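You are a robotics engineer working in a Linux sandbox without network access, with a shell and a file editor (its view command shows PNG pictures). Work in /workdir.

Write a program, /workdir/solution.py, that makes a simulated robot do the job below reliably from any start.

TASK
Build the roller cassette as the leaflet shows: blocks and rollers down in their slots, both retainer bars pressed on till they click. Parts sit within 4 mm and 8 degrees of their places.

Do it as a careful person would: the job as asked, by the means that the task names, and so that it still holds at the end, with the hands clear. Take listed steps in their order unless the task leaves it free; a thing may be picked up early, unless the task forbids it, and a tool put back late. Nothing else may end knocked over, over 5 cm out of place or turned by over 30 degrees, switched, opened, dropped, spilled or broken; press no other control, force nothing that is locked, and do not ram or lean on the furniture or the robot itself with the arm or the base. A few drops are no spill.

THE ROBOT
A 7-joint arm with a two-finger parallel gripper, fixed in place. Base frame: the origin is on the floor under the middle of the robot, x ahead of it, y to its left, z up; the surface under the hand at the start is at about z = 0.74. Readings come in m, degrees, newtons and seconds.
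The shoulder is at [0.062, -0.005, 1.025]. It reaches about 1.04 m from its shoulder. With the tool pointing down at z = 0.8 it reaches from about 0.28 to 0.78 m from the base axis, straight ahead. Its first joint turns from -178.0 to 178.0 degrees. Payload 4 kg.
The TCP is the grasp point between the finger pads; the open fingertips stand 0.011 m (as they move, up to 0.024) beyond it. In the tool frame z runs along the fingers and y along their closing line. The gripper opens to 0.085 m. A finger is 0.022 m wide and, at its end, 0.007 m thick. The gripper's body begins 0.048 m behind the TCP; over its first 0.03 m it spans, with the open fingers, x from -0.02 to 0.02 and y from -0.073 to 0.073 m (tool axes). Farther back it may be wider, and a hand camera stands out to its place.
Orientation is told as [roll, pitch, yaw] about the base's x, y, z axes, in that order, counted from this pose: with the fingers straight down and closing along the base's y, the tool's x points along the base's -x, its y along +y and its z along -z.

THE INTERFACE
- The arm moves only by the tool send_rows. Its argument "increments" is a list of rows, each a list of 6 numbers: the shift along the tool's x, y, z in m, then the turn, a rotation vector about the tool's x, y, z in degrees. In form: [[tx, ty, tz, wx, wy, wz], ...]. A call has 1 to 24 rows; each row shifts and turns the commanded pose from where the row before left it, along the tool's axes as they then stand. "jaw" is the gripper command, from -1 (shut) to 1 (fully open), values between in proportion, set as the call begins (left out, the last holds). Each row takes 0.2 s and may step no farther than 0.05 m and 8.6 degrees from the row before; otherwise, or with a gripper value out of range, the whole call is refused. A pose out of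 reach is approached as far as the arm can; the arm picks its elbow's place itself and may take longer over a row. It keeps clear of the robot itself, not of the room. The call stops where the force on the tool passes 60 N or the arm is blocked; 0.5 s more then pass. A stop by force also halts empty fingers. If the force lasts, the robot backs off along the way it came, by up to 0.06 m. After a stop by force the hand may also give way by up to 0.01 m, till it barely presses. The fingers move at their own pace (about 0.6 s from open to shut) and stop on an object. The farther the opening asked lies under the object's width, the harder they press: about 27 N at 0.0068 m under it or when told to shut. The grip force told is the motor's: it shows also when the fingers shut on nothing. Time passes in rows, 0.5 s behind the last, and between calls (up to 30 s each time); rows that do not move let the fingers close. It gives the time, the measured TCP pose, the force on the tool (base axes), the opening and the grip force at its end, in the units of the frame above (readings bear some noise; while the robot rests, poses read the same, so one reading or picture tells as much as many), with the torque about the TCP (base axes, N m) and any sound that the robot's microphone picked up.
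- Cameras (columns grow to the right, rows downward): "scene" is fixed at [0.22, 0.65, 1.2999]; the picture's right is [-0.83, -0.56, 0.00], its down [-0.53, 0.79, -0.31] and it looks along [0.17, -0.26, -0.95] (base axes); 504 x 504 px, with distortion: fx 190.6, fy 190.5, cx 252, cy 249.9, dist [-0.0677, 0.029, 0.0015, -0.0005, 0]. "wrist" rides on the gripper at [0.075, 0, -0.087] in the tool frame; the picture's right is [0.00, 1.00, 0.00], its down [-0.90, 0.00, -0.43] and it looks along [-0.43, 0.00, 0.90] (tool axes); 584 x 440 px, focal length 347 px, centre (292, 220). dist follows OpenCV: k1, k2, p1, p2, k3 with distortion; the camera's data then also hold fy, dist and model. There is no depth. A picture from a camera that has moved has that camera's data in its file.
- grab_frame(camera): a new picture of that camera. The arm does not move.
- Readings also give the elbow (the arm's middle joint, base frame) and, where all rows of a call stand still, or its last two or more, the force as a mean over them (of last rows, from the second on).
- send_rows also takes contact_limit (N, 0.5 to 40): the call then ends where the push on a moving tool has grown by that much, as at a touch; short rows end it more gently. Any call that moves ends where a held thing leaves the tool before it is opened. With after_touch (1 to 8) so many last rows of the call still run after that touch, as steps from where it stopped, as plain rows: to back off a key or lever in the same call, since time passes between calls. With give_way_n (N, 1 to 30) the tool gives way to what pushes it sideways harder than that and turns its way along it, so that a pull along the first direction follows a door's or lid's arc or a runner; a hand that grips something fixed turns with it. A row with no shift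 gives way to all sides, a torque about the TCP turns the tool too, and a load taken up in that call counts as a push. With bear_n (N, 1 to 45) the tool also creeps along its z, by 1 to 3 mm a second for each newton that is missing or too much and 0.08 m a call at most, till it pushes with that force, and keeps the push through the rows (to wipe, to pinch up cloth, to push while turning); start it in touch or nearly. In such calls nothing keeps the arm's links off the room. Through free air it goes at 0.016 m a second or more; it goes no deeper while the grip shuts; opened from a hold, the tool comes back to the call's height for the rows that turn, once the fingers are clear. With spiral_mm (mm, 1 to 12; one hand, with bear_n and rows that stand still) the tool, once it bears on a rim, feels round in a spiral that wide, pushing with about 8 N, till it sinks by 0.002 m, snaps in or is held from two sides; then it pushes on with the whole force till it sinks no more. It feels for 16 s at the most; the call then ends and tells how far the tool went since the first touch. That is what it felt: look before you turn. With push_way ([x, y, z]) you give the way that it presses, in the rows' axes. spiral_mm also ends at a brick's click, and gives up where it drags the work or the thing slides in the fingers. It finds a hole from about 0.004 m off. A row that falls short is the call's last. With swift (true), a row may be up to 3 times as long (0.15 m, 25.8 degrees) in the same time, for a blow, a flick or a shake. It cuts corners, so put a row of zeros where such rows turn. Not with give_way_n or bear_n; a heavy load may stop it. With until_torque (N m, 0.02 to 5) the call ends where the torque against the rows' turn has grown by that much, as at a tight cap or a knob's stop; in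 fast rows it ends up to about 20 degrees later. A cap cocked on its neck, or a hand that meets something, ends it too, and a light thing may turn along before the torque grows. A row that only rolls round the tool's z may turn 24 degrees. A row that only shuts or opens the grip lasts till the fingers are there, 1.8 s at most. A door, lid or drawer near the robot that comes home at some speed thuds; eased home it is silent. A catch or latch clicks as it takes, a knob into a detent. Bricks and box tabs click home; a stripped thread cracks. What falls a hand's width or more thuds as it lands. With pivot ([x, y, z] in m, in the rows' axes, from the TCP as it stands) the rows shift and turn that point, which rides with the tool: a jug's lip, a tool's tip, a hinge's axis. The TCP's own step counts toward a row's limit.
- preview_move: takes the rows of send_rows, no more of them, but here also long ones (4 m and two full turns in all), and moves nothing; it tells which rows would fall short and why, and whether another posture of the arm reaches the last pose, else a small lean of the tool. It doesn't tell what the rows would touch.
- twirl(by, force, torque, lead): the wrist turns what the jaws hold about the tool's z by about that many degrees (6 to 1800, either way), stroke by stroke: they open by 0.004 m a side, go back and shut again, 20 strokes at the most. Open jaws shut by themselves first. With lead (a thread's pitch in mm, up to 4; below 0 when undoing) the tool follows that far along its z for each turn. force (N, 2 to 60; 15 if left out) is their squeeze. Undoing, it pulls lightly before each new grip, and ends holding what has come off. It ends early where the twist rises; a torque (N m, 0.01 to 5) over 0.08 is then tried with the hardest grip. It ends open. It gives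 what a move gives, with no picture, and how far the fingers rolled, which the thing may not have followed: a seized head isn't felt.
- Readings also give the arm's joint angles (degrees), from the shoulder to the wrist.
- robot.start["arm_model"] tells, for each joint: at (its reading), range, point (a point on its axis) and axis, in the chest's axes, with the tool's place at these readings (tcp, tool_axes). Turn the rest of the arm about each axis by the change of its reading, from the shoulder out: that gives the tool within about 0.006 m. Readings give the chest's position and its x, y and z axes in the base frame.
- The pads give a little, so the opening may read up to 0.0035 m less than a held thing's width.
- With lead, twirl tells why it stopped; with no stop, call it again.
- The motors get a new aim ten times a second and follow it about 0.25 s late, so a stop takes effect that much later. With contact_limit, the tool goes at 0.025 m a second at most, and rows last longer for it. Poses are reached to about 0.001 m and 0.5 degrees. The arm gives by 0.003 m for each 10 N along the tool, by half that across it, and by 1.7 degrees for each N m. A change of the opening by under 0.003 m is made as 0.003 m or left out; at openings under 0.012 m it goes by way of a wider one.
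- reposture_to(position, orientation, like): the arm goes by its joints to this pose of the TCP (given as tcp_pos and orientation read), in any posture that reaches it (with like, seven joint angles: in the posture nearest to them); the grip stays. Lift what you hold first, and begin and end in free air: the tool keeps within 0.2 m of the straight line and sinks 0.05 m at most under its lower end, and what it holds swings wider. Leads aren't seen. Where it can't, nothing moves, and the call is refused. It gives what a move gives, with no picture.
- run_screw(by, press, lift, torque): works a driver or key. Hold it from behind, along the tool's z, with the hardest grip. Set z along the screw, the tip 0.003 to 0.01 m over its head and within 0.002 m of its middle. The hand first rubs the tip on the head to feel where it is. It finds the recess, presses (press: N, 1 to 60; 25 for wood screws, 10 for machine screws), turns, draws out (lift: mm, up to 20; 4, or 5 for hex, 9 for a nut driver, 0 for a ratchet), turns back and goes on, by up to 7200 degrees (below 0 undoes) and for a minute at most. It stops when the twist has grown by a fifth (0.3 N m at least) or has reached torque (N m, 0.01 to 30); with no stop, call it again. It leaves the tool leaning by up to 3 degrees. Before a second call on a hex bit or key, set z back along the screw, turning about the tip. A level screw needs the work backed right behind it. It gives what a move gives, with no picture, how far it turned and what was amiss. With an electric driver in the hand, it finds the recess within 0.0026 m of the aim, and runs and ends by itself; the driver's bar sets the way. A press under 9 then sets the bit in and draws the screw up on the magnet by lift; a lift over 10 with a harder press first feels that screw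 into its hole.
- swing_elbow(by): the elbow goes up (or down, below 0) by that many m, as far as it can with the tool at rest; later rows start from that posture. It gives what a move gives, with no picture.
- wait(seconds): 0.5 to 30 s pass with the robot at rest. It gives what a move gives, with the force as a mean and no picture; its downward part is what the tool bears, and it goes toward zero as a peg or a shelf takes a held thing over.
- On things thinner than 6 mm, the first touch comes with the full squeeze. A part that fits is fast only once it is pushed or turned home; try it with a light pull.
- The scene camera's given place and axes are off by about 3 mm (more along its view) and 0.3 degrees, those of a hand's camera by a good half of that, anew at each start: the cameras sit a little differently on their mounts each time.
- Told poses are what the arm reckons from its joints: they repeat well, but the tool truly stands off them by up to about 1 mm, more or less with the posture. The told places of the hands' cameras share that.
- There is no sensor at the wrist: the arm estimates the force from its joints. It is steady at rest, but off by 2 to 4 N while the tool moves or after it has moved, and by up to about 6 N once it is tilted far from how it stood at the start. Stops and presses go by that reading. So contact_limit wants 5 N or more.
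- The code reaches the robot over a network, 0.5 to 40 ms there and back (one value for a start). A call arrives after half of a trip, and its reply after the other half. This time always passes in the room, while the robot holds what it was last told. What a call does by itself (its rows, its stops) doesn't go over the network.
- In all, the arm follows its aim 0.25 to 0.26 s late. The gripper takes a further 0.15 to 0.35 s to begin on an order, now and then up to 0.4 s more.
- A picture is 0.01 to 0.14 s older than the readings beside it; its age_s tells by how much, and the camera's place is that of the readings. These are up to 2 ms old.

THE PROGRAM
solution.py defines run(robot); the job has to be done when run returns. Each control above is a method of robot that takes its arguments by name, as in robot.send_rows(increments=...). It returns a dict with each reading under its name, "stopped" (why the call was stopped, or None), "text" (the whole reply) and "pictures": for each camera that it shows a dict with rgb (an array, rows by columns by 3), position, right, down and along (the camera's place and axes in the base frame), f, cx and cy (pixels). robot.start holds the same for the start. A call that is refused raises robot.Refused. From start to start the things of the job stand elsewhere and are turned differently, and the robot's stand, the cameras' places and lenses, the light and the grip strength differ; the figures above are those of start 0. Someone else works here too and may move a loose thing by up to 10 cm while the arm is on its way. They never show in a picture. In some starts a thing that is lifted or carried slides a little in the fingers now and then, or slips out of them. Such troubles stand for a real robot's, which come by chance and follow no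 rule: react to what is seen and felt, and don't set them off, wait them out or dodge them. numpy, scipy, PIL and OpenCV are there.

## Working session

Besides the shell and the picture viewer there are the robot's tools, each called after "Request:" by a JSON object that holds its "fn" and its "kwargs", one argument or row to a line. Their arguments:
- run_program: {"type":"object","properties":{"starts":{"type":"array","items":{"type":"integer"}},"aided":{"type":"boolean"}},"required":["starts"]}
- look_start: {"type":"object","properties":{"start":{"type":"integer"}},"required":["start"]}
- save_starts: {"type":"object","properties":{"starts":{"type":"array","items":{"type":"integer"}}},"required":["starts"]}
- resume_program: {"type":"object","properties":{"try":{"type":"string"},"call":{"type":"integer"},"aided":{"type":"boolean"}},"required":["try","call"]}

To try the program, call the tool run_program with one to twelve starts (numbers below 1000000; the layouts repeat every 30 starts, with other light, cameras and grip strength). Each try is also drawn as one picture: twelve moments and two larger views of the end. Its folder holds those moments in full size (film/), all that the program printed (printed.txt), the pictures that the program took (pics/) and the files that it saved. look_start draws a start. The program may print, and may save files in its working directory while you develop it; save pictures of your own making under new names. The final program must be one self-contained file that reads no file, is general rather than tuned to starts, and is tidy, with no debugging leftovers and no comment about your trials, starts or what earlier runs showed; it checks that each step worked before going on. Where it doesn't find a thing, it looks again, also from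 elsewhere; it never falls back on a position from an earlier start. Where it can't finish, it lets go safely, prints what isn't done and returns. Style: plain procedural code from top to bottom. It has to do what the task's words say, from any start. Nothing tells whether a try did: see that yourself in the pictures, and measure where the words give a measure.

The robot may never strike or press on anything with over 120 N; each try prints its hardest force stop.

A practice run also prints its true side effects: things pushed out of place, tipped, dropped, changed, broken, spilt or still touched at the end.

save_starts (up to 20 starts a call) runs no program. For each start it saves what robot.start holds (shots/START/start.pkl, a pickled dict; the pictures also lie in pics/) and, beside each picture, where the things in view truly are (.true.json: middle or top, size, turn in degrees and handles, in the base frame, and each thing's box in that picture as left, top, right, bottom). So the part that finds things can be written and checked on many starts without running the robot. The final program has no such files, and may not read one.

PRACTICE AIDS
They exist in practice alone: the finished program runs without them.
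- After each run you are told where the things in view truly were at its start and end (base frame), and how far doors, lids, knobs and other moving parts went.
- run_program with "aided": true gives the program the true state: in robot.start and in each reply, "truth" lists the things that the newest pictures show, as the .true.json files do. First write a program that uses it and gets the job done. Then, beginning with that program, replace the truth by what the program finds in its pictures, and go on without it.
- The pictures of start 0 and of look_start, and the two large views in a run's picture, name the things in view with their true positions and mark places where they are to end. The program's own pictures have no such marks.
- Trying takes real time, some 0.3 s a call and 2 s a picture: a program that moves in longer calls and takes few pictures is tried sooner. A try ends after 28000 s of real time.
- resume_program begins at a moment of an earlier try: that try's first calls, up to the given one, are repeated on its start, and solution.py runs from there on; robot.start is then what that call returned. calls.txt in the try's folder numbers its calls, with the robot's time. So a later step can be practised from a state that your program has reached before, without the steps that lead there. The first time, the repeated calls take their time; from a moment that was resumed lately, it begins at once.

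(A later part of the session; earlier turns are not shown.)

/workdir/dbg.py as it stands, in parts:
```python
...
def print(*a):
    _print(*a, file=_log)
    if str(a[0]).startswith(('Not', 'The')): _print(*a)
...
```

View /workdir/tmp/m.png

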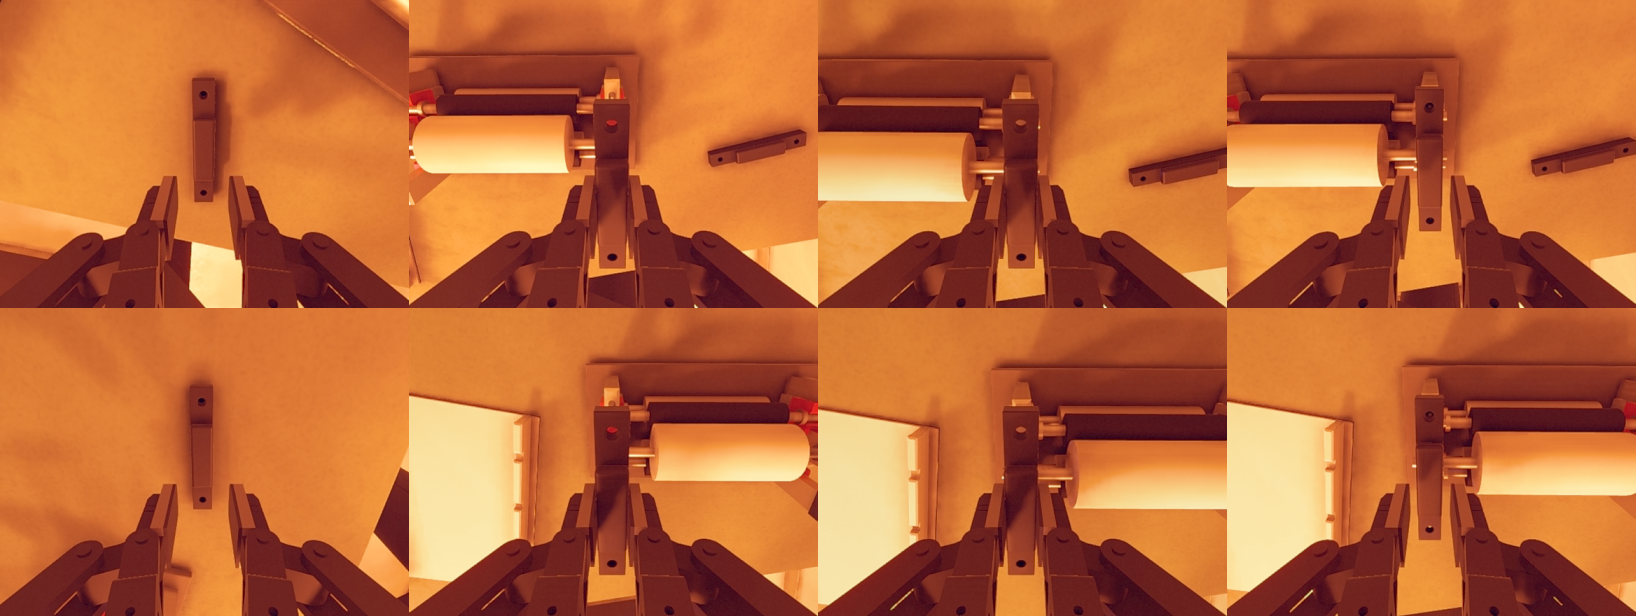

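Request:
{"fn": "run_program", "kwargs": {
  "starts": [86,87,88,89,90,91,2345,7777,31010,54321,400004,987654]
}}

```text
start 86: the program ran to its end; ended at 787 s after 525 calls; force stops 0; side effects: none; picture: runs/034_start86/film.png
truly, at the start (base frame, m): cassette frame middle [0.252, 0.423, 0.787], turned -15.0 degrees; low bearing block middle [0.39, 0.2, 0.747], turned 56.0 degrees; low bearing block middle [0.483, 0.277, 0.747], turned -160.0 degrees; low bearing block middle [0.479, 0.121, 0.747], turned 49.0 degrees; low bearing block middle [0.706, 0.335, 0.747], turned -39.0 degrees; tall bearing block middle [0.61, 0.131, 0.753], turned -169.0 degrees; tall bearing block middle [0.325, 0.186, 0.753], turned 79.0 degrees; tall bearing block middle [0.338, 0.273, 0.753], turned -94.0 degrees; tall bearing block middle [0.546, 0.375, 0.753], turned 139.0 degrees; metal roller middle [0.032, 0.551, 0.77], turned -32.0 degrees; rubber roller middle [0.059, 0.593, 0.77], turned -32.0 degrees; metal roller middle [0.086, 0.635, 0.77], turned -32.0 degrees; rubber roller middle [0.112, 0.677, 0.77], turned -32.0 degrees; adhesive roll middle [0.144, 0.728, 0.77], turned -32.0 degrees; retainer bar middle [0.52, 0.205, 0.749], turned 150.0 degrees; retainer bar middle [0.386, 0.517, 0.749], turned -170.0 degrees
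truly, at the end (base frame, m): cassette frame middle [0.252, 0.423, 0.787], turned -15.0 degrees; low bearing block middle [0.175, 0.464, 0.761], turned 165.0 degrees; low bearing block middle [0.165, 0.424, 0.761], turned 165.0 degrees; tall bearing block middle [0.165, 0.424, 0.782], turned 165.0 degrees; tall bearing block middle [0.175, 0.465, 0.782], turned 165.0 degrees; metal roller middle [0.257, 0.444, 0.764], turned -15.0 degrees; rubber roller middle [0.258, 0.444, 0.789], turned -15.0 degrees; metal roller middle [0.247, 0.403, 0.764], turned -15.0 degrees; rubber roller middle [0.247, 0.402, 0.789], turned -15.0 degrees; adhesive roll middle [0.252, 0.423, 0.815], turned -15.0 degrees; retainer bar middle [0.17, 0.444, 0.835], turned 165.0 degrees; retainer bar middle [0.334, 0.401, 0.835], turned 165.0 degrees; roller cradle middle [0.091, 0.643, 0.756], turned -32.0 degrees
The cassette is built.

start 87: the program ran to its end; ended at 757 s after 518 calls; force stops 0; side effects: none; picture: runs/034_start87/film.png
truly, at the start (base frame, m): cassette frame middle [0.398, 0.301, 0.787], turned -110.0 degrees; low bearing block middle [0.741, 0.261, 0.747], turned -103.0 degrees; low bearing block middle [0.317, 0.423, 0.747], turned 152.0 degrees; low bearing block middle [0.52, 0.171, 0.747], turned -45.0 degrees; low bearing block middle [0.663, 0.231, 0.747], turned -162.0 degrees; tall bearing block middle [0.281, 0.385, 0.753], turned -168.0 degrees; tall bearing block middle [0.63, 0.081, 0.753], turned -2.0 degrees; tall bearing block middle [0.637, 0.32, 0.753], turned -4.0 degrees; tall bearing block middle [0.72, 0.041, 0.753], turned 34.0 degrees; metal roller middle [0.074, 0.529, 0.77], turned -65.0 degrees; rubber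 roller middle [0.12, 0.55, 0.77], turned -65.0 degrees; metal roller middle [0.165, 0.571, 0.77], turned -65.0 degrees; rubber roller middle [0.21, 0.592, 0.77], turned -65.0 degrees; adhesive roll middle [0.265, 0.617, 0.77], turned -65.0 degrees; retainer bar middle [0.59, 0.17, 0.749], turned -141.0 degrees; retainer bar middle [0.729, 0.153, 0.749], turned -12.0 degrees
truly, at the end (base frame, m): cassette frame middle [0.398, 0.301, 0.787], turned -110.0 degrees; low bearing block middle [0.407, 0.388, 0.761], turned 70.0 degrees; low bearing block middle [0.447, 0.373, 0.761], turned -110.0 degrees; tall bearing block middle [0.447, 0.373, 0.782], turned -110.0 degrees; tall bearing block middle [0.348, 0.228, 0.782], turned -110.0 degrees; tall bearing block middle [0.407, 0.388, 0.782], turned 70.0 degrees; metal roller middle [0.378, 0.309, 0.764], turned -110.0 degrees; rubber roller middle [0.377, 0.308, 0.789], turned -110.0 degrees; metal roller middle [0.418, 0.294, 0.764], turned -110.0 degrees; rubber roller middle [0.418, 0.293, 0.789], turned -110.0 degrees; adhesive roll middle [0.398, 0.302, 0.815], turned -110.0 degrees; retainer bar middle [0.368, 0.221, 0.835], turned -110.0 degrees; retainer bar middle [0.427, 0.381, 0.835], turned -110.0 degrees; leaflet middle [0.626, 0.591, 0.873], turned -49.0 degrees; roller cradle middle [0.174, 0.575, 0.756], turned -65.0 degrees
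The cassette is built.

start 88: the program ran to its end; ended at 924 s after 577 calls; force stops 0; side effects: none; picture: runs/034_start88/film.png
truly, at the start (base frame, m): cassette frame middle [0.401, 0.474, 0.787], turned -51.0 degrees; low bearing block middle [0.471, 0.565, 0.747], turned 104.0 degrees; low bearing block middle [0.236, 0.401, 0.747], turned -89.0 degrees; low bearing block middle [0.751, 0.237, 0.747], turned -173.0 degrees; low bearing block middle [0.485, 0.075, 0.747], turned -56.0 degrees; tall bearing block middle [0.342, 0.269, 0.753], turned -131.0 degrees; tall bearing block middle [0.572, 0.317, 0.753], turned -8.0 degrees; tall bearing block middle [0.6, 0.256, 0.753], turned -87.0 degrees; tall bearing block middle [0.591, 0.123, 0.753], turned 37.0 degrees; metal roller middle [0.117, 0.554, 0.77], turned -48.0 degrees; rubber roller middle [0.154, 0.588, 0.77], turned -48.0 degrees; metal roller middle [0.191, 0.622, 0.77], turned -48.0 degrees; rubber roller middle [0.228, 0.655, 0.77], turned -48.0 degrees; adhesive roll middle [0.272, 0.696, 0.77], turned -48.0 degrees; retainer bar middle [0.58, 0.383, 0.749], turned -144.0 degrees; retainer bar middle [0.423, 0.191, 0.749], turned -52.0 degrees
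truly, at the end (base frame, m): cassette frame middle [0.335, 0.432, 0.787], turned -43.0 degrees; low bearing block middle [0.287, 0.505, 0.761], turned -43.0 degrees; low bearing block middle [0.258, 0.474, 0.761], turned 137.0 degrees; tall bearing block middle [0.287, 0.505, 0.782], turned -43.0 degrees; tall bearing block middle [0.258, 0.474, 0.782], turned -43.0 degrees; metal roller middle [0.321, 0.416, 0.764], turned -43.0 degrees; rubber roller middle [0.35, 0.448, 0.789], turned -43.0 degrees; metal roller middle [0.35, 0.448, 0.764], turned -42.0 degrees; rubber roller middle [0.321, 0.415, 0.789], turned -43.0 degrees; adhesive roll middle [0.335, 0.432, 0.815], turned -43.0 degrees; retainer bar middle [0.398, 0.374, 0.835], turned -43.0 degrees; retainer bar middle [0.273, 0.489, 0.835], turned -42.0 degrees; roller cradle middle [0.198, 0.628, 0.756], turned -48.0 degrees; leaflet middle [0.642, 0.617, 0.873], turned -51.0 degrees
The cassette is built.

start 89: the program ran to its end; ended at 968 s after 555 calls; force stops 0; side effects: none; picture: runs/034_start89/film.png
truly, at the start (base frame, m): cassette frame middle [0.351, 0.339, 0.787], turned -141.0 degrees; low bearing block middle [0.741, 0.245, 0.747], turned 176.0 degrees; low bearing block middle [0.434, 0.269, 0.747], turned -66.0 degrees; low bearing block middle [0.41, 0.156, 0.747], turned 127.0 degrees; low bearing block middle [0.629, 0.231, 0.747], turned -95.0 degrees; tall bearing block middle [0.469, 0.241, 0.753], turned 150.0 degrees; tall bearing block middle [0.569, 0.25, 0.753], turned -163.0 degrees; tall bearing block middle [0.527, 0.45, 0.753], turned -60.0 degrees; tall bearing block middle [0.563, 0.034, 0.753], turned 2.0 degrees; metal roller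 middle [0.135, 0.531, 0.77], turned -57.0 degrees; rubber roller middle [0.177, 0.559, 0.77], turned -57.0 degrees; metal roller middle [0.219, 0.586, 0.77], turned -57.0 degrees; rubber roller middle [0.261, 0.614, 0.77], turned -57.0 degrees; adhesive roll middle [0.311, 0.647, 0.77], turned -57.0 degrees; retainer bar middle [0.542, 0.158, 0.749], turned -25.0 degrees; retainer bar middle [0.659, 0.302, 0.749], turned 8.0 degrees
truly, at the end (base frame, m): cassette frame middle [0.351, 0.339, 0.787], turned -141.0 degrees; low bearing block middle [0.404, 0.41, 0.761], turned -141.0 degrees; low bearing block middle [0.43, 0.376, 0.761], turned -141.0 degrees; tall bearing block middle [0.43, 0.376, 0.782], turned -141.0 degrees; tall bearing block middle [0.404, 0.41, 0.782], turned 39.0 degrees; metal roller middle [0.337, 0.356, 0.764], turned -141.0 degrees; rubber roller middle [0.365, 0.322, 0.789], turned -141.0 degrees; metal roller middle [0.364, 0.323, 0.764], turned -141.0 degrees; rubber roller middle [0.337, 0.356, 0.789], turned -141.0 degrees; adhesive roll middle [0.351, 0.339, 0.815], turned -141.0 degrees; retainer bar middle [0.285, 0.285, 0.835], turned 39.0 degrees; retainer bar middle [0.417, 0.393, 0.835], turned 39.0 degrees; roller cradle middle [0.227, 0.591, 0.756], turned -57.0 degrees; leaflet middle [0.732, 0.516, 0.873], turned -38.0 degrees
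The cassette is built.

start 90: the program ran to its end; ended at 843 s after 570 calls; force stops 0; side effects: none; picture: runs/034_start90/film.png
truly, at the start (base frame, m): cassette frame middle [0.376, 0.475, 0.787], turned -176.0 degrees; low bearing block middle [0.767, 0.356, 0.747], turned -160.0 degrees; low bearing block middle [0.751, 0.25, 0.747], turned -79.0 degrees; low bearing block middle [0.634, 0.378, 0.747], turned -48.0 degrees; low bearing block middle [0.508, 0.234, 0.747], turned 93.0 degrees; tall bearing block middle [0.508, 0.167, 0.753], turned 82.0 degrees; tall bearing block middle [0.373, 0.249, 0.753], turned 139.0 degrees; tall bearing block middle [0.672, 0.188, 0.753], turned -101.0 degrees; tall bearing block middle [0.542, 0.402, 0.753], turned 107.0 degrees; metal roller middle [0.091, 0.557, 0.77], turned -45.0 degrees; rubber roller middle [0.126, 0.593, 0.77], turned -45.0 degrees; metal roller middle [0.161, 0.629, 0.77], turned -45.0 degrees; rubber roller middle [0.196, 0.664, 0.77], turned -45.0 degrees; adhesive roll middle [0.239, 0.707, 0.77], turned -45.0 degrees; retainer bar middle [0.645, 0.452, 0.749], turned 23.0 degrees; retainer bar middle [0.419, 0.168, 0.749], turned 40.0 degrees
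truly, at the end (base frame, m): cassette frame middle [0.376, 0.475, 0.787], turned -176.0 degrees; low bearing block middle [0.459, 0.503, 0.761], turned -176.0 degrees; low bearing block middle [0.463, 0.461, 0.761], turned -176.0 degrees; tall bearing block middle [0.463, 0.46, 0.782], turned -176.0 degrees; tall bearing block middle [0.29, 0.49, 0.782], turned -176.0 degrees; tall bearing block middle [0.459, 0.503, 0.782], turned 4.0 degrees; tall bearing block middle [0.293, 0.447, 0.782], turned -176.0 degrees; metal roller middle [0.374, 0.496, 0.764], turned -175.0 degrees; rubber roller middle [0.374, 0.497, 0.789], turned -176.0 degrees; metal roller middle [0.378, 0.454, 0.764], turned -176.0 degrees; rubber roller middle [0.377, 0.453, 0.789], turned -176.0 degrees; adhesive roll middle [0.376, 0.475, 0.815], turned -176.0 degrees; retainer bar middle [0.461, 0.482, 0.835], turned -176.0 degrees; retainer bar middle [0.291, 0.469, 0.835], turned 4.0 degrees; leaflet middle [0.557, 0.76, 0.873], turned -46.0 degrees; roller cradle middle [0.168, 0.635, 0.756], turned -45.0 degrees
The cassette is built.

start 91: the program ran to its end; ended at 771 s after 508 calls; force stops 0; side effects: none; picture: runs/034_start91/film.png
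truly, at the start (base frame, m): cassette frame middle [0.559, 0.057, 0.787], turned -168.0 degrees; low bearing block middle [0.396, 0.098, 0.747], turned -36.0 degrees; low bearing block middle [0.435, -0.263, 0.747], turned 156.0 degrees; low bearing block middle [0.619, -0.138, 0.747], turned 115.0 degrees; low bearing block middle [0.719, -0.241, 0.747], turned -113.0 degrees; tall bearing block middle [0.74, -0.192, 0.753], turned 135.0 degrees; tall bearing block middle [0.532, -0.353, 0.753], turned 80.0 degrees; tall bearing block middle [0.549, -0.057, 0.753], turned 2.0 degrees; tall bearing block middle [0.624, -0.231, 0.753], turned 121.0 degrees; metal roller middle [0.463, 0.337, 0.77], turned -75.0 degrees; rubber roller middle [0.511, 0.35, 0.77], turned -75.0 degrees; metal roller middle [0.559, 0.364, 0.77], turned -75.0 degrees; rubber roller middle [0.607, 0.377, 0.77], turned -75.0 degrees; adhesive roll middle [0.665, 0.393, 0.77], turned -75.0 degrees; retainer bar middle [0.514, -0.266, 0.749], turned 112.0 degrees; retainer bar middle [0.58, -0.37, 0.749], turned -1.0 degrees
truly, at the end (base frame, m): cassette frame middle [0.559, 0.057, 0.787], turned -168.0 degrees; low bearing block middle [0.638, 0.094, 0.761], turned -168.0 degrees; low bearing block middle [0.647, 0.054, 0.761], turned -168.0 degrees; tall bearing block middle [0.647, 0.053, 0.782], turned -168.0 degrees; tall bearing block middle [0.638, 0.095, 0.782], turned -168.0 degrees; tall bearing block middle [0.472, 0.061, 0.782], turned -168.0 degrees; metal roller middle [0.564, 0.036, 0.764], turned -168.0 degrees; rubber roller middle [0.564, 0.036, 0.789], turned -168.0 degrees; metal roller middle [0.556, 0.077, 0.764], turned -168.0 degrees; rubber roller middle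 [0.555, 0.078, 0.789], turned -168.0 degrees; adhesive roll middle [0.56, 0.057, 0.815], turned -168.0 degrees; retainer bar middle [0.476, 0.04, 0.835], turned -168.0 degrees; retainer bar middle [0.643, 0.074, 0.835], turned 12.0 degrees; leaflet middle [0.866, 0.188, 0.873], turned -96.0 degrees; roller cradle middle [0.568, 0.366, 0.756], turned -75.0 degrees
The cassette is built.

start 2345: the program ran to its end; ended at 977 s after 588 calls; force stops 0; side effects: none; picture: runs/034_start2345/film.png
truly, at the start (base frame, m): cassette frame middle [0.376, 0.543, 0.787], turned 44.0 degrees; low bearing block middle [0.619, 0.322, 0.747], turned 146.0 degrees; low bearing block middle [0.528, 0.621, 0.747], turned -136.0 degrees; low bearing block middle [0.688, 0.209, 0.747], turned 52.0 degrees; low bearing block middle [0.385, 0.37, 0.747], turned -39.0 degrees; tall bearing block middle [0.421, 0.447, 0.753], turned -174.0 degrees; tall bearing block middle [0.26, 0.445, 0.753], turned -78.0 degrees; tall bearing block middle [0.538, 0.392, 0.753], turned -55.0 degrees; tall bearing block middle [0.484, 0.343, 0.753], turned 100.0 degrees; metal roller middle [0.066, 0.682, 0.77], turned -66.0 degrees; rubber roller middle [0.112, 0.702, 0.77], turned -66.0 degrees; metal roller middle [0.157, 0.723, 0.77], turned -66.0 degrees; rubber roller middle [0.203, 0.743, 0.77], turned -66.0 degrees; adhesive roll middle [0.258, 0.767, 0.77], turned -66.0 degrees; retainer bar middle [0.678, 0.369, 0.749], turned -146.0 degrees; retainer bar middle [0.561, 0.25, 0.749], turned 22.0 degrees
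truly, at the end (base frame, m): cassette frame middle [0.376, 0.543, 0.787], turned 44.0 degrees; low bearing block middle [0.423, 0.617, 0.761], turned -136.0 degrees; low bearing block middle [0.453, 0.587, 0.761], turned -136.0 degrees; tall bearing block middle [0.3, 0.5, 0.782], turned 44.0 degrees; tall bearing block middle [0.453, 0.587, 0.782], turned 44.0 degrees; tall bearing block middle [0.423, 0.617, 0.782], turned -136.0 degrees; rubber roller middle [0.361, 0.559, 0.789], turned -136.0 degrees; rubber roller middle [0.391, 0.526, 0.789], turned -136.0 degrees; adhesive roll middle [0.376, 0.543, 0.815], turned -136.0 degrees; retainer bar middle [0.438, 0.602, 0.835], turned -136.0 degrees; retainer bar middle [0.315, 0.484, 0.835], turned 44.0 degrees; leaflet middle [0.581, 0.788, 0.873], turned -49.0 degrees; roller cradle middle [0.166, 0.727, 0.756], turned -66.0 degrees
The low block can't be fitted as it is held, and is set down for a new grip.
The cassette is built.

start 7777: the program ran to its end; ended at 827 s after 533 calls; force stops 0; side effects: none; picture: runs/034_start7777/film.png
truly, at the start (base frame, m): cassette frame middle [0.383, 0.399, 0.787], turned 148.0 degrees; low bearing block middle [0.616, 0.322, 0.747], turned -76.0 degrees; low bearing block middle [0.683, 0.396, 0.747], turned -97.0 degrees; low bearing block middle [0.651, -0.022, 0.747], turned -33.0 degrees; low bearing block middle [0.74, 0.221, 0.747], turned 40.0 degrees; tall bearing block middle [0.371, 0.603, 0.753], turned 149.0 degrees; tall bearing block middle [0.26, 0.305, 0.753], turned -145.0 degrees; tall bearing block middle [0.554, 0.132, 0.753], turned -20.0 degrees; tall bearing block middle [0.563, 0.341, 0.753], turned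 -83.0 degrees; metal roller middle [0.091, 0.531, 0.77], turned -34.0 degrees; rubber roller middle [0.119, 0.572, 0.77], turned -34.0 degrees; metal roller middle [0.147, 0.613, 0.77], turned -34.0 degrees; rubber roller middle [0.176, 0.654, 0.77], turned -34.0 degrees; adhesive roll middle [0.209, 0.704, 0.77], turned -34.0 degrees; retainer bar middle [0.495, 0.471, 0.749], turned -120.0 degrees; retainer bar middle [0.638, 0.191, 0.749], turned -38.0 degrees
truly, at the end (base frame, m): cassette frame middle [0.383, 0.399, 0.787], turned 148.0 degrees; low bearing block middle [0.3, 0.426, 0.761], turned -32.0 degrees; low bearing block middle [0.322, 0.462, 0.761], turned 148.0 degrees; tall bearing block middle [0.322, 0.462, 0.782], turned 148.0 degrees; tall bearing block middle [0.3, 0.426, 0.782], turned -32.0 degrees; metal roller middle [0.372, 0.381, 0.764], turned -32.0 degrees; rubber roller middle [0.395, 0.417, 0.789], turned -32.0 degrees; metal roller middle [0.394, 0.416, 0.764], turned -32.0 degrees; rubber roller middle [0.372, 0.38, 0.789], turned -32.0 degrees; adhesive roll middle [0.384, 0.398, 0.815], turned -32.0 degrees; retainer bar middle [0.455, 0.353, 0.835], turned 148.0 degrees; retainer bar middle [0.311, 0.444, 0.835], turned -32.0 degrees; roller cradle middle [0.153, 0.621, 0.756], turned -34.0 degrees; leaflet middle [0.56, 0.668, 0.873], turned -40.0 degrees
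The cassette is built.

start 31010: the program ran to its end; ended at 840 s after 520 calls; force stops 0; side effects: none; picture: runs/034_start31010/film.png
truly, at the start (base frame, m): cassette frame middle [0.374, 0.37, 0.787], turned -40.0 degrees; low bearing block middle [0.415, 0.19, 0.747], turned 135.0 degrees; low bearing block middle [0.447, 0.153, 0.747], turned 109.0 degrees; low bearing block middle [0.527, 0.214, 0.747], turned 10.0 degrees; low bearing block middle [0.652, 0.031, 0.747], turned -41.0 degrees; tall bearing block middle [0.623, 0.115, 0.753], turned 55.0 degrees; tall bearing block middle [0.689, 0.069, 0.753], turned 118.0 degrees; tall bearing block middle [0.473, 0.244, 0.753], turned -99.0 degrees; tall bearing block middle [0.567, 0.011, 0.753], turned -60.0 degrees; metal roller middle [0.104, 0.468, 0.77], turned -48.0 degrees; rubber roller middle [0.141, 0.502, 0.77], turned -48.0 degrees; metal roller middle [0.178, 0.536, 0.77], turned -48.0 degrees; rubber roller middle [0.215, 0.569, 0.77], turned -48.0 degrees; adhesive roll middle [0.259, 0.61, 0.77], turned -48.0 degrees; retainer bar middle [0.549, 0.064, 0.749], turned 132.0 degrees; retainer bar middle [0.591, 0.334, 0.749], turned 54.0 degrees
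truly, at the end (base frame, m): cassette frame middle [0.374, 0.37, 0.787], turned -40.0 degrees; low bearing block middle [0.322, 0.441, 0.761], turned 140.0 degrees; low bearing block middle [0.295, 0.408, 0.761], turned -40.0 degrees; tall bearing block middle [0.295, 0.408, 0.782], turned 140.0 degrees; tall bearing block middle [0.453, 0.332, 0.782], turned -40.0 degrees; tall bearing block middle [0.323, 0.441, 0.782], turned -40.0 degrees; metal roller middle [0.361, 0.354, 0.764], turned -40.0 degrees; rubber roller middle [0.361, 0.353, 0.789], turned -40.0 degrees; metal roller middle [0.388, 0.386, 0.764], turned -40.0 degrees; rubber roller middle [0.388, 0.387, 0.789], turned -40.0 degrees; adhesive roll middle [0.374, 0.37, 0.815], turned -40.0 degrees; retainer bar middle [0.309, 0.425, 0.835], turned 141.0 degrees; retainer bar middle [0.439, 0.316, 0.835], turned 140.0 degrees; roller cradle middle [0.185, 0.542, 0.756], turned -48.0 degrees; leaflet middle [0.516, 0.619, 0.873], turned -44.0 degrees
The cassette is built.

start 54321: the program ran to its end; ended at 849 s after 513 calls; force stops 0; side effects: none; picture: runs/034_start54321/film.png
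truly, at the start (base frame, m): cassette frame middle [0.459, 0.378, 0.787], turned -58.0 degrees; low bearing block middle [0.688, 0.058, 0.747], turned -118.0 degrees; low bearing block middle [0.597, 0.179, 0.747], turned -131.0 degrees; low bearing block middle [0.41, 0.25, 0.747], turned 168.0 degrees; low bearing block middle [0.696, 0.146, 0.747], turned -126.0 degrees; tall bearing block middle [0.555, 0.238, 0.753], turned -86.0 degrees; tall bearing block middle [0.651, 0.097, 0.753], turned -58.0 degrees; tall bearing block middle [0.485, 0.116, 0.753], turned 137.0 degrees; tall bearing block middle [0.56, 0.036, 0.753], turned -165.0 degrees; metal roller middle [0.117, 0.52, 0.77], turned -68.0 degrees; rubber roller middle [0.164, 0.539, 0.77], turned -68.0 degrees; metal roller middle [0.21, 0.558, 0.77], turned -68.0 degrees; rubber roller middle [0.257, 0.576, 0.77], turned -68.0 degrees; adhesive roll middle [0.312, 0.598, 0.77], turned -68.0 degrees; retainer bar middle [0.308, 0.318, 0.749], turned 151.0 degrees; retainer bar middle [0.555, 0.153, 0.749], turned 47.0 degrees
truly, at the end (base frame, m): cassette frame middle [0.459, 0.378, 0.787], turned -58.0 degrees; low bearing block middle [0.396, 0.439, 0.761], turned -58.0 degrees; low bearing block middle [0.432, 0.462, 0.761], turned -58.0 degrees; tall bearing block middle [0.432, 0.462, 0.782], turned -58.0 degrees; tall bearing block middle [0.486, 0.294, 0.782], turned 122.0 degrees; tall bearing block middle [0.396, 0.439, 0.782], turned 122.0 degrees; metal roller middle [0.442, 0.367, 0.764], turned -58.0 degrees; rubber roller middle [0.441, 0.366, 0.789], turned -58.0 degrees; metal roller middle [0.478, 0.39, 0.764], turned -58.0 degrees; rubber roller middle [0.478, 0.389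, 0.789], turned -58.0 degrees; adhesive roll middle [0.459, 0.378, 0.815], turned -58.0 degrees; retainer bar middle [0.504, 0.306, 0.835], turned 121.0 degrees; retainer bar middle [0.414, 0.45, 0.835], turned 122.0 degrees; roller cradle middle [0.219, 0.561, 0.756], turned -68.0 degrees; leaflet middle [0.712, 0.543, 0.873], turned -43.0 degrees
The cassette is built.

start 400004: the program ran to its end; ended at 909 s after 530 calls; force stops 0; side effects: none; picture: runs/034_start400004/film.png
truly, at the start (base frame, m): cassette frame middle [0.506, 0.293, 0.787], turned 131.0 degrees; low bearing block middle [0.422, 0.052, 0.747], turned -27.0 degrees; low bearing block middle [0.717, 0.158, 0.747], turned -1.0 degrees; low bearing block middle [0.755, 0.193, 0.747], turned -84.0 degrees; low bearing block middle [0.686, -0.054, 0.747], turned -119.0 degrees; tall bearing block middle [0.375, 0.169, 0.753], turned -18.0 degrees; tall bearing block middle [0.647, 0.337, 0.753], turned 45.0 degrees; tall bearing block middle [0.515, 0.078, 0.753], turned -122.0 degrees; tall bearing block middle [0.451, 0.132, 0.753], turned -68.0 degrees; metal roller middle [0.104, 0.423, 0.77], turned -66.0 degrees; rubber roller middle [0.149, 0.444, 0.77], turned -66.0 degrees; metal roller middle [0.195, 0.464, 0.77], turned -66.0 degrees; rubber roller middle [0.24, 0.485, 0.77], turned -66.0 degrees; adhesive roll middle [0.295, 0.51, 0.77], turned -66.0 degrees; retainer bar middle [0.337, 0.306, 0.749], turned 48.0 degrees; retainer bar middle [0.648, 0.182, 0.749], turned -78.0 degrees
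truly, at the end (base frame, m): cassette frame middle [0.506, 0.293, 0.787], turned 131.0 degrees; low bearing block middle [0.467, 0.371, 0.761], turned -49.0 degrees; low bearing block middle [0.436, 0.344, 0.761], turned -50.0 degrees; tall bearing block middle [0.467, 0.371, 0.782], turned -49.0 degrees; tall bearing block middle [0.435, 0.344, 0.782], turned -49.0 degrees; metal roller middle [0.49, 0.279, 0.764], turned 130.0 degrees; rubber roller middle [0.489, 0.279, 0.789], turned 131.0 degrees; metal roller middle [0.523, 0.306, 0.764], turned -50.0 degrees; rubber roller middle [0.523, 0.307, 0.789], turned -49.0 degrees; adhesive roll middle [0.506, 0.293, 0.815], turned -49.0 degrees; retainer bar middle [0.562, 0.228, 0.835], turned -49.0 degrees; retainer bar middle [0.451, 0.357, 0.835], turned -50.0 degrees; leaflet middle [0.663, 0.524, 0.873], turned -47.0 degrees; roller cradle middle [0.203, 0.468, 0.756], turned -66.0 degrees
The cassette is built.

start 987654: the program ran to its end; ended at 952 s after 563 calls; force stops 0; side effects: none; picture: runs/034_start987654/film.png
truly, at the start (base frame, m): cassette frame middle [0.443, 0.349, 0.787], turned -39.0 degrees; low bearing block middle [0.602, 0.081, 0.747], turned 104.0 degrees; low bearing block middle [0.57, 0.382, 0.747], turned -39.0 degrees; low bearing block middle [0.323, 0.243, 0.747], turned -80.0 degrees; low bearing block middle [0.788, 0.036, 0.747], turned -7.0 degrees; tall bearing block middle [0.397, 0.252, 0.753], turned 84.0 degrees; tall bearing block middle [0.559, 0.431, 0.753], turned -45.0 degrees; tall bearing block middle [0.402, 0.151, 0.753], turned -95.0 degrees; tall bearing block middle [0.709, 0.039, 0.753], turned 88.0 degrees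; metal roller middle [0.167, 0.512, 0.77], turned -59.0 degrees; rubber roller middle [0.21, 0.537, 0.77], turned -59.0 degrees; metal roller middle [0.253, 0.562, 0.77], turned -59.0 degrees; rubber roller middle [0.296, 0.588, 0.77], turned -59.0 degrees; adhesive roll middle [0.348, 0.618, 0.77], turned -59.0 degrees; retainer bar middle [0.703, 0.245, 0.749], turned 149.0 degrees; retainer bar middle [0.557, 0.164, 0.749], turned 31.0 degrees
truly, at the end (base frame, m): cassette frame middle [0.444, 0.349, 0.787], turned -39.0 degrees; low bearing block middle [0.391, 0.42, 0.761], turned 141.0 degrees; low bearing block middle [0.364, 0.387, 0.761], turned -39.0 degrees; tall bearing block middle [0.391, 0.419, 0.782], turned -39.0 degrees; tall bearing block middle [0.364, 0.386, 0.782], turned 141.0 degrees; metal roller middle [0.43, 0.334, 0.764], turned 141.0 degrees; rubber roller middle [0.43, 0.332, 0.789], turned -39.0 degrees; metal roller middle [0.458, 0.366, 0.764], turned -39.0 degrees; rubber roller middle [0.458, 0.366, 0.789], turned -39.0 degrees; adhesive roll middle [0.444, 0.349, 0.815], turned -39.0 degrees; retainer bar middle [0.378, 0.403, 0.835], turned 141.0 degrees; retainer bar middle [0.51, 0.296, 0.835], turned 141.0 degrees; roller cradle middle [0.261, 0.567, 0.756], turned -59.0 degrees; leaflet middle [0.635, 0.619, 0.873], turned -48.0 degrees
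The low block slipped out of the fingers.
The cassette is built.
```

```bash
cd /workdir; cmp solution.py runs/034_start88/solution.py && cmp solution.py runs/033_start74/solution.py && echo same; grep -n -E "open\(|pickle|truth|imwrite|\.save|np\.load|^import|^from" solution.py; grep -c "print(" solution.py; awk 'length > 120' solution.py | wc -l; wc -l solution.py; cat runs/033_*/printed.txt runs/034_*/printed.txt | sort | uniq -c
python - <<'E'
import glob, cv2, numpy as np
def g(f): 
    i=cv2.imread(f); i=cv2.resize(i,(409,308),interpolation=cv2.INTER_AREA); return np.clip((i/255.)**.6*255,0,255).astype(np.uint8)
a=sorted(glob.glob('runs/034_start88/pics/*_wrist.png')); b=sorted(glob.glob('runs/034_start2345/pics/*_wrist.png'))
print(len(a),len(b))
rows=[[g(f) for f in a[8:12]],[g(f) for f in a[12:16]],[g(f) for f in b[-21:-20]+b[-13:-12]+b[-9:-8]+b[-1:]]]
cv2.imwrite('tmp/m.png',np.vstack([np.hstack(r) for r in rows]))
E
```

```text
same
8:from contextlib import suppress
9:from functools import cache
10:from itertools import product
11:from types import SimpleNamespace
13:import cv2
14:import numpy as np
15:from scipy.fft import fft2, ifft2
16:from scipy.ndimage import gaussian_filter
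17:from scipy.spatial import ConvexHull
18:from scipy.spatial.transform import Rotation
4
0
1828 solution.py
     24 The cassette is built.
      1 The low block can't be fitted as it is held, and is set down for a new grip.
      2 The low block slipped out of the fingers.
      1 The tall block slipped out of the fingers.
78 77
```

View /workdir/tmp/m.png

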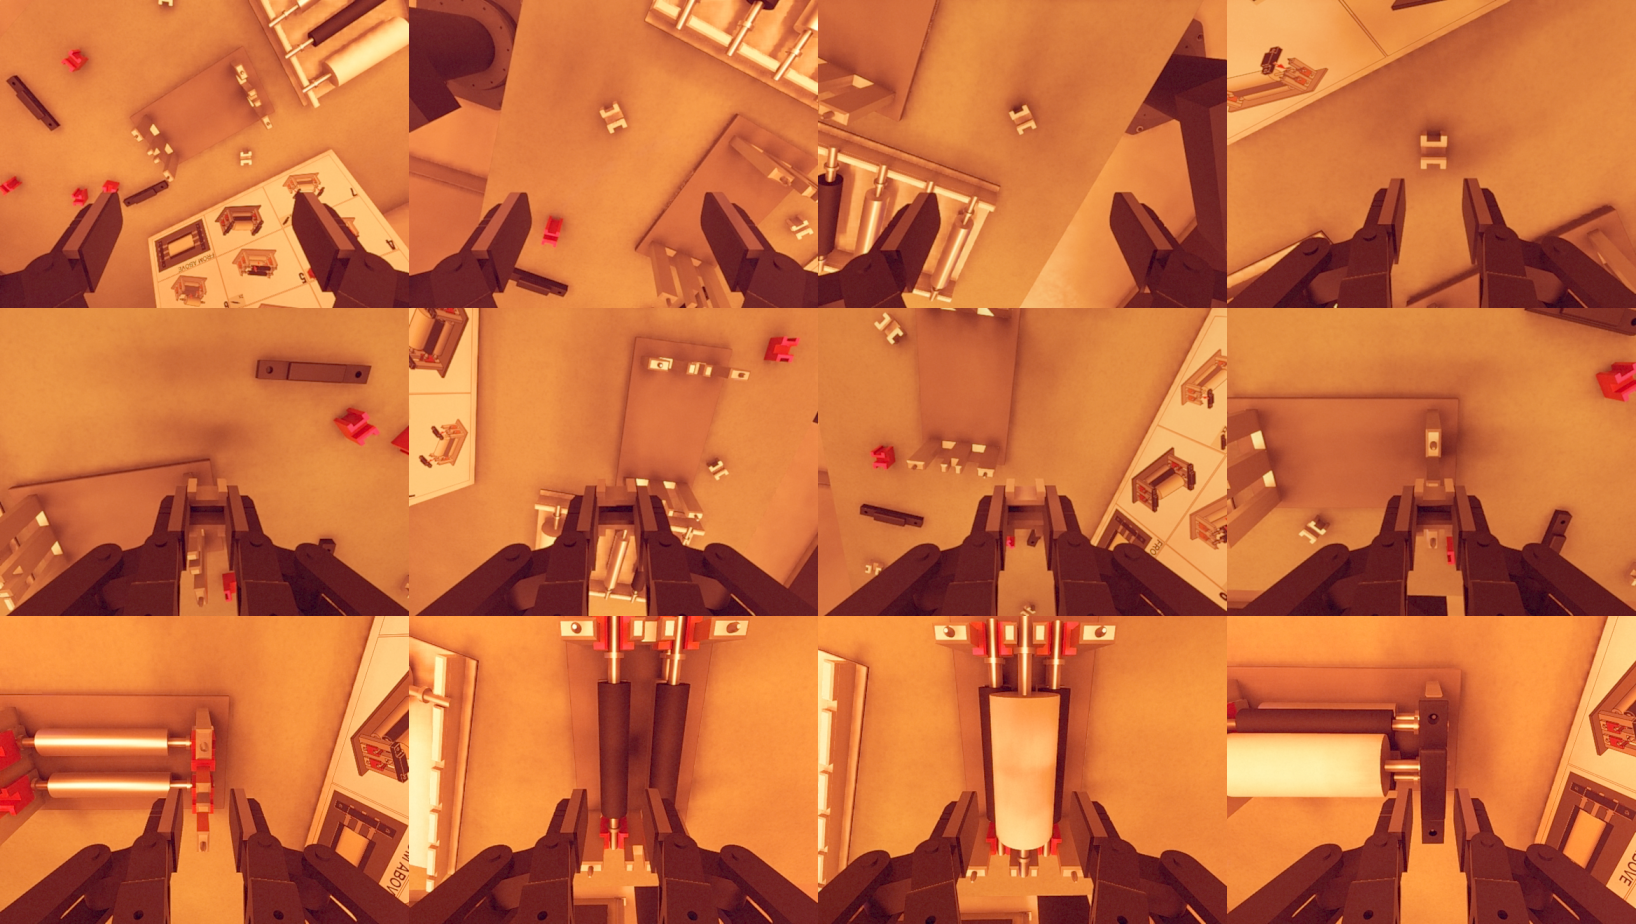

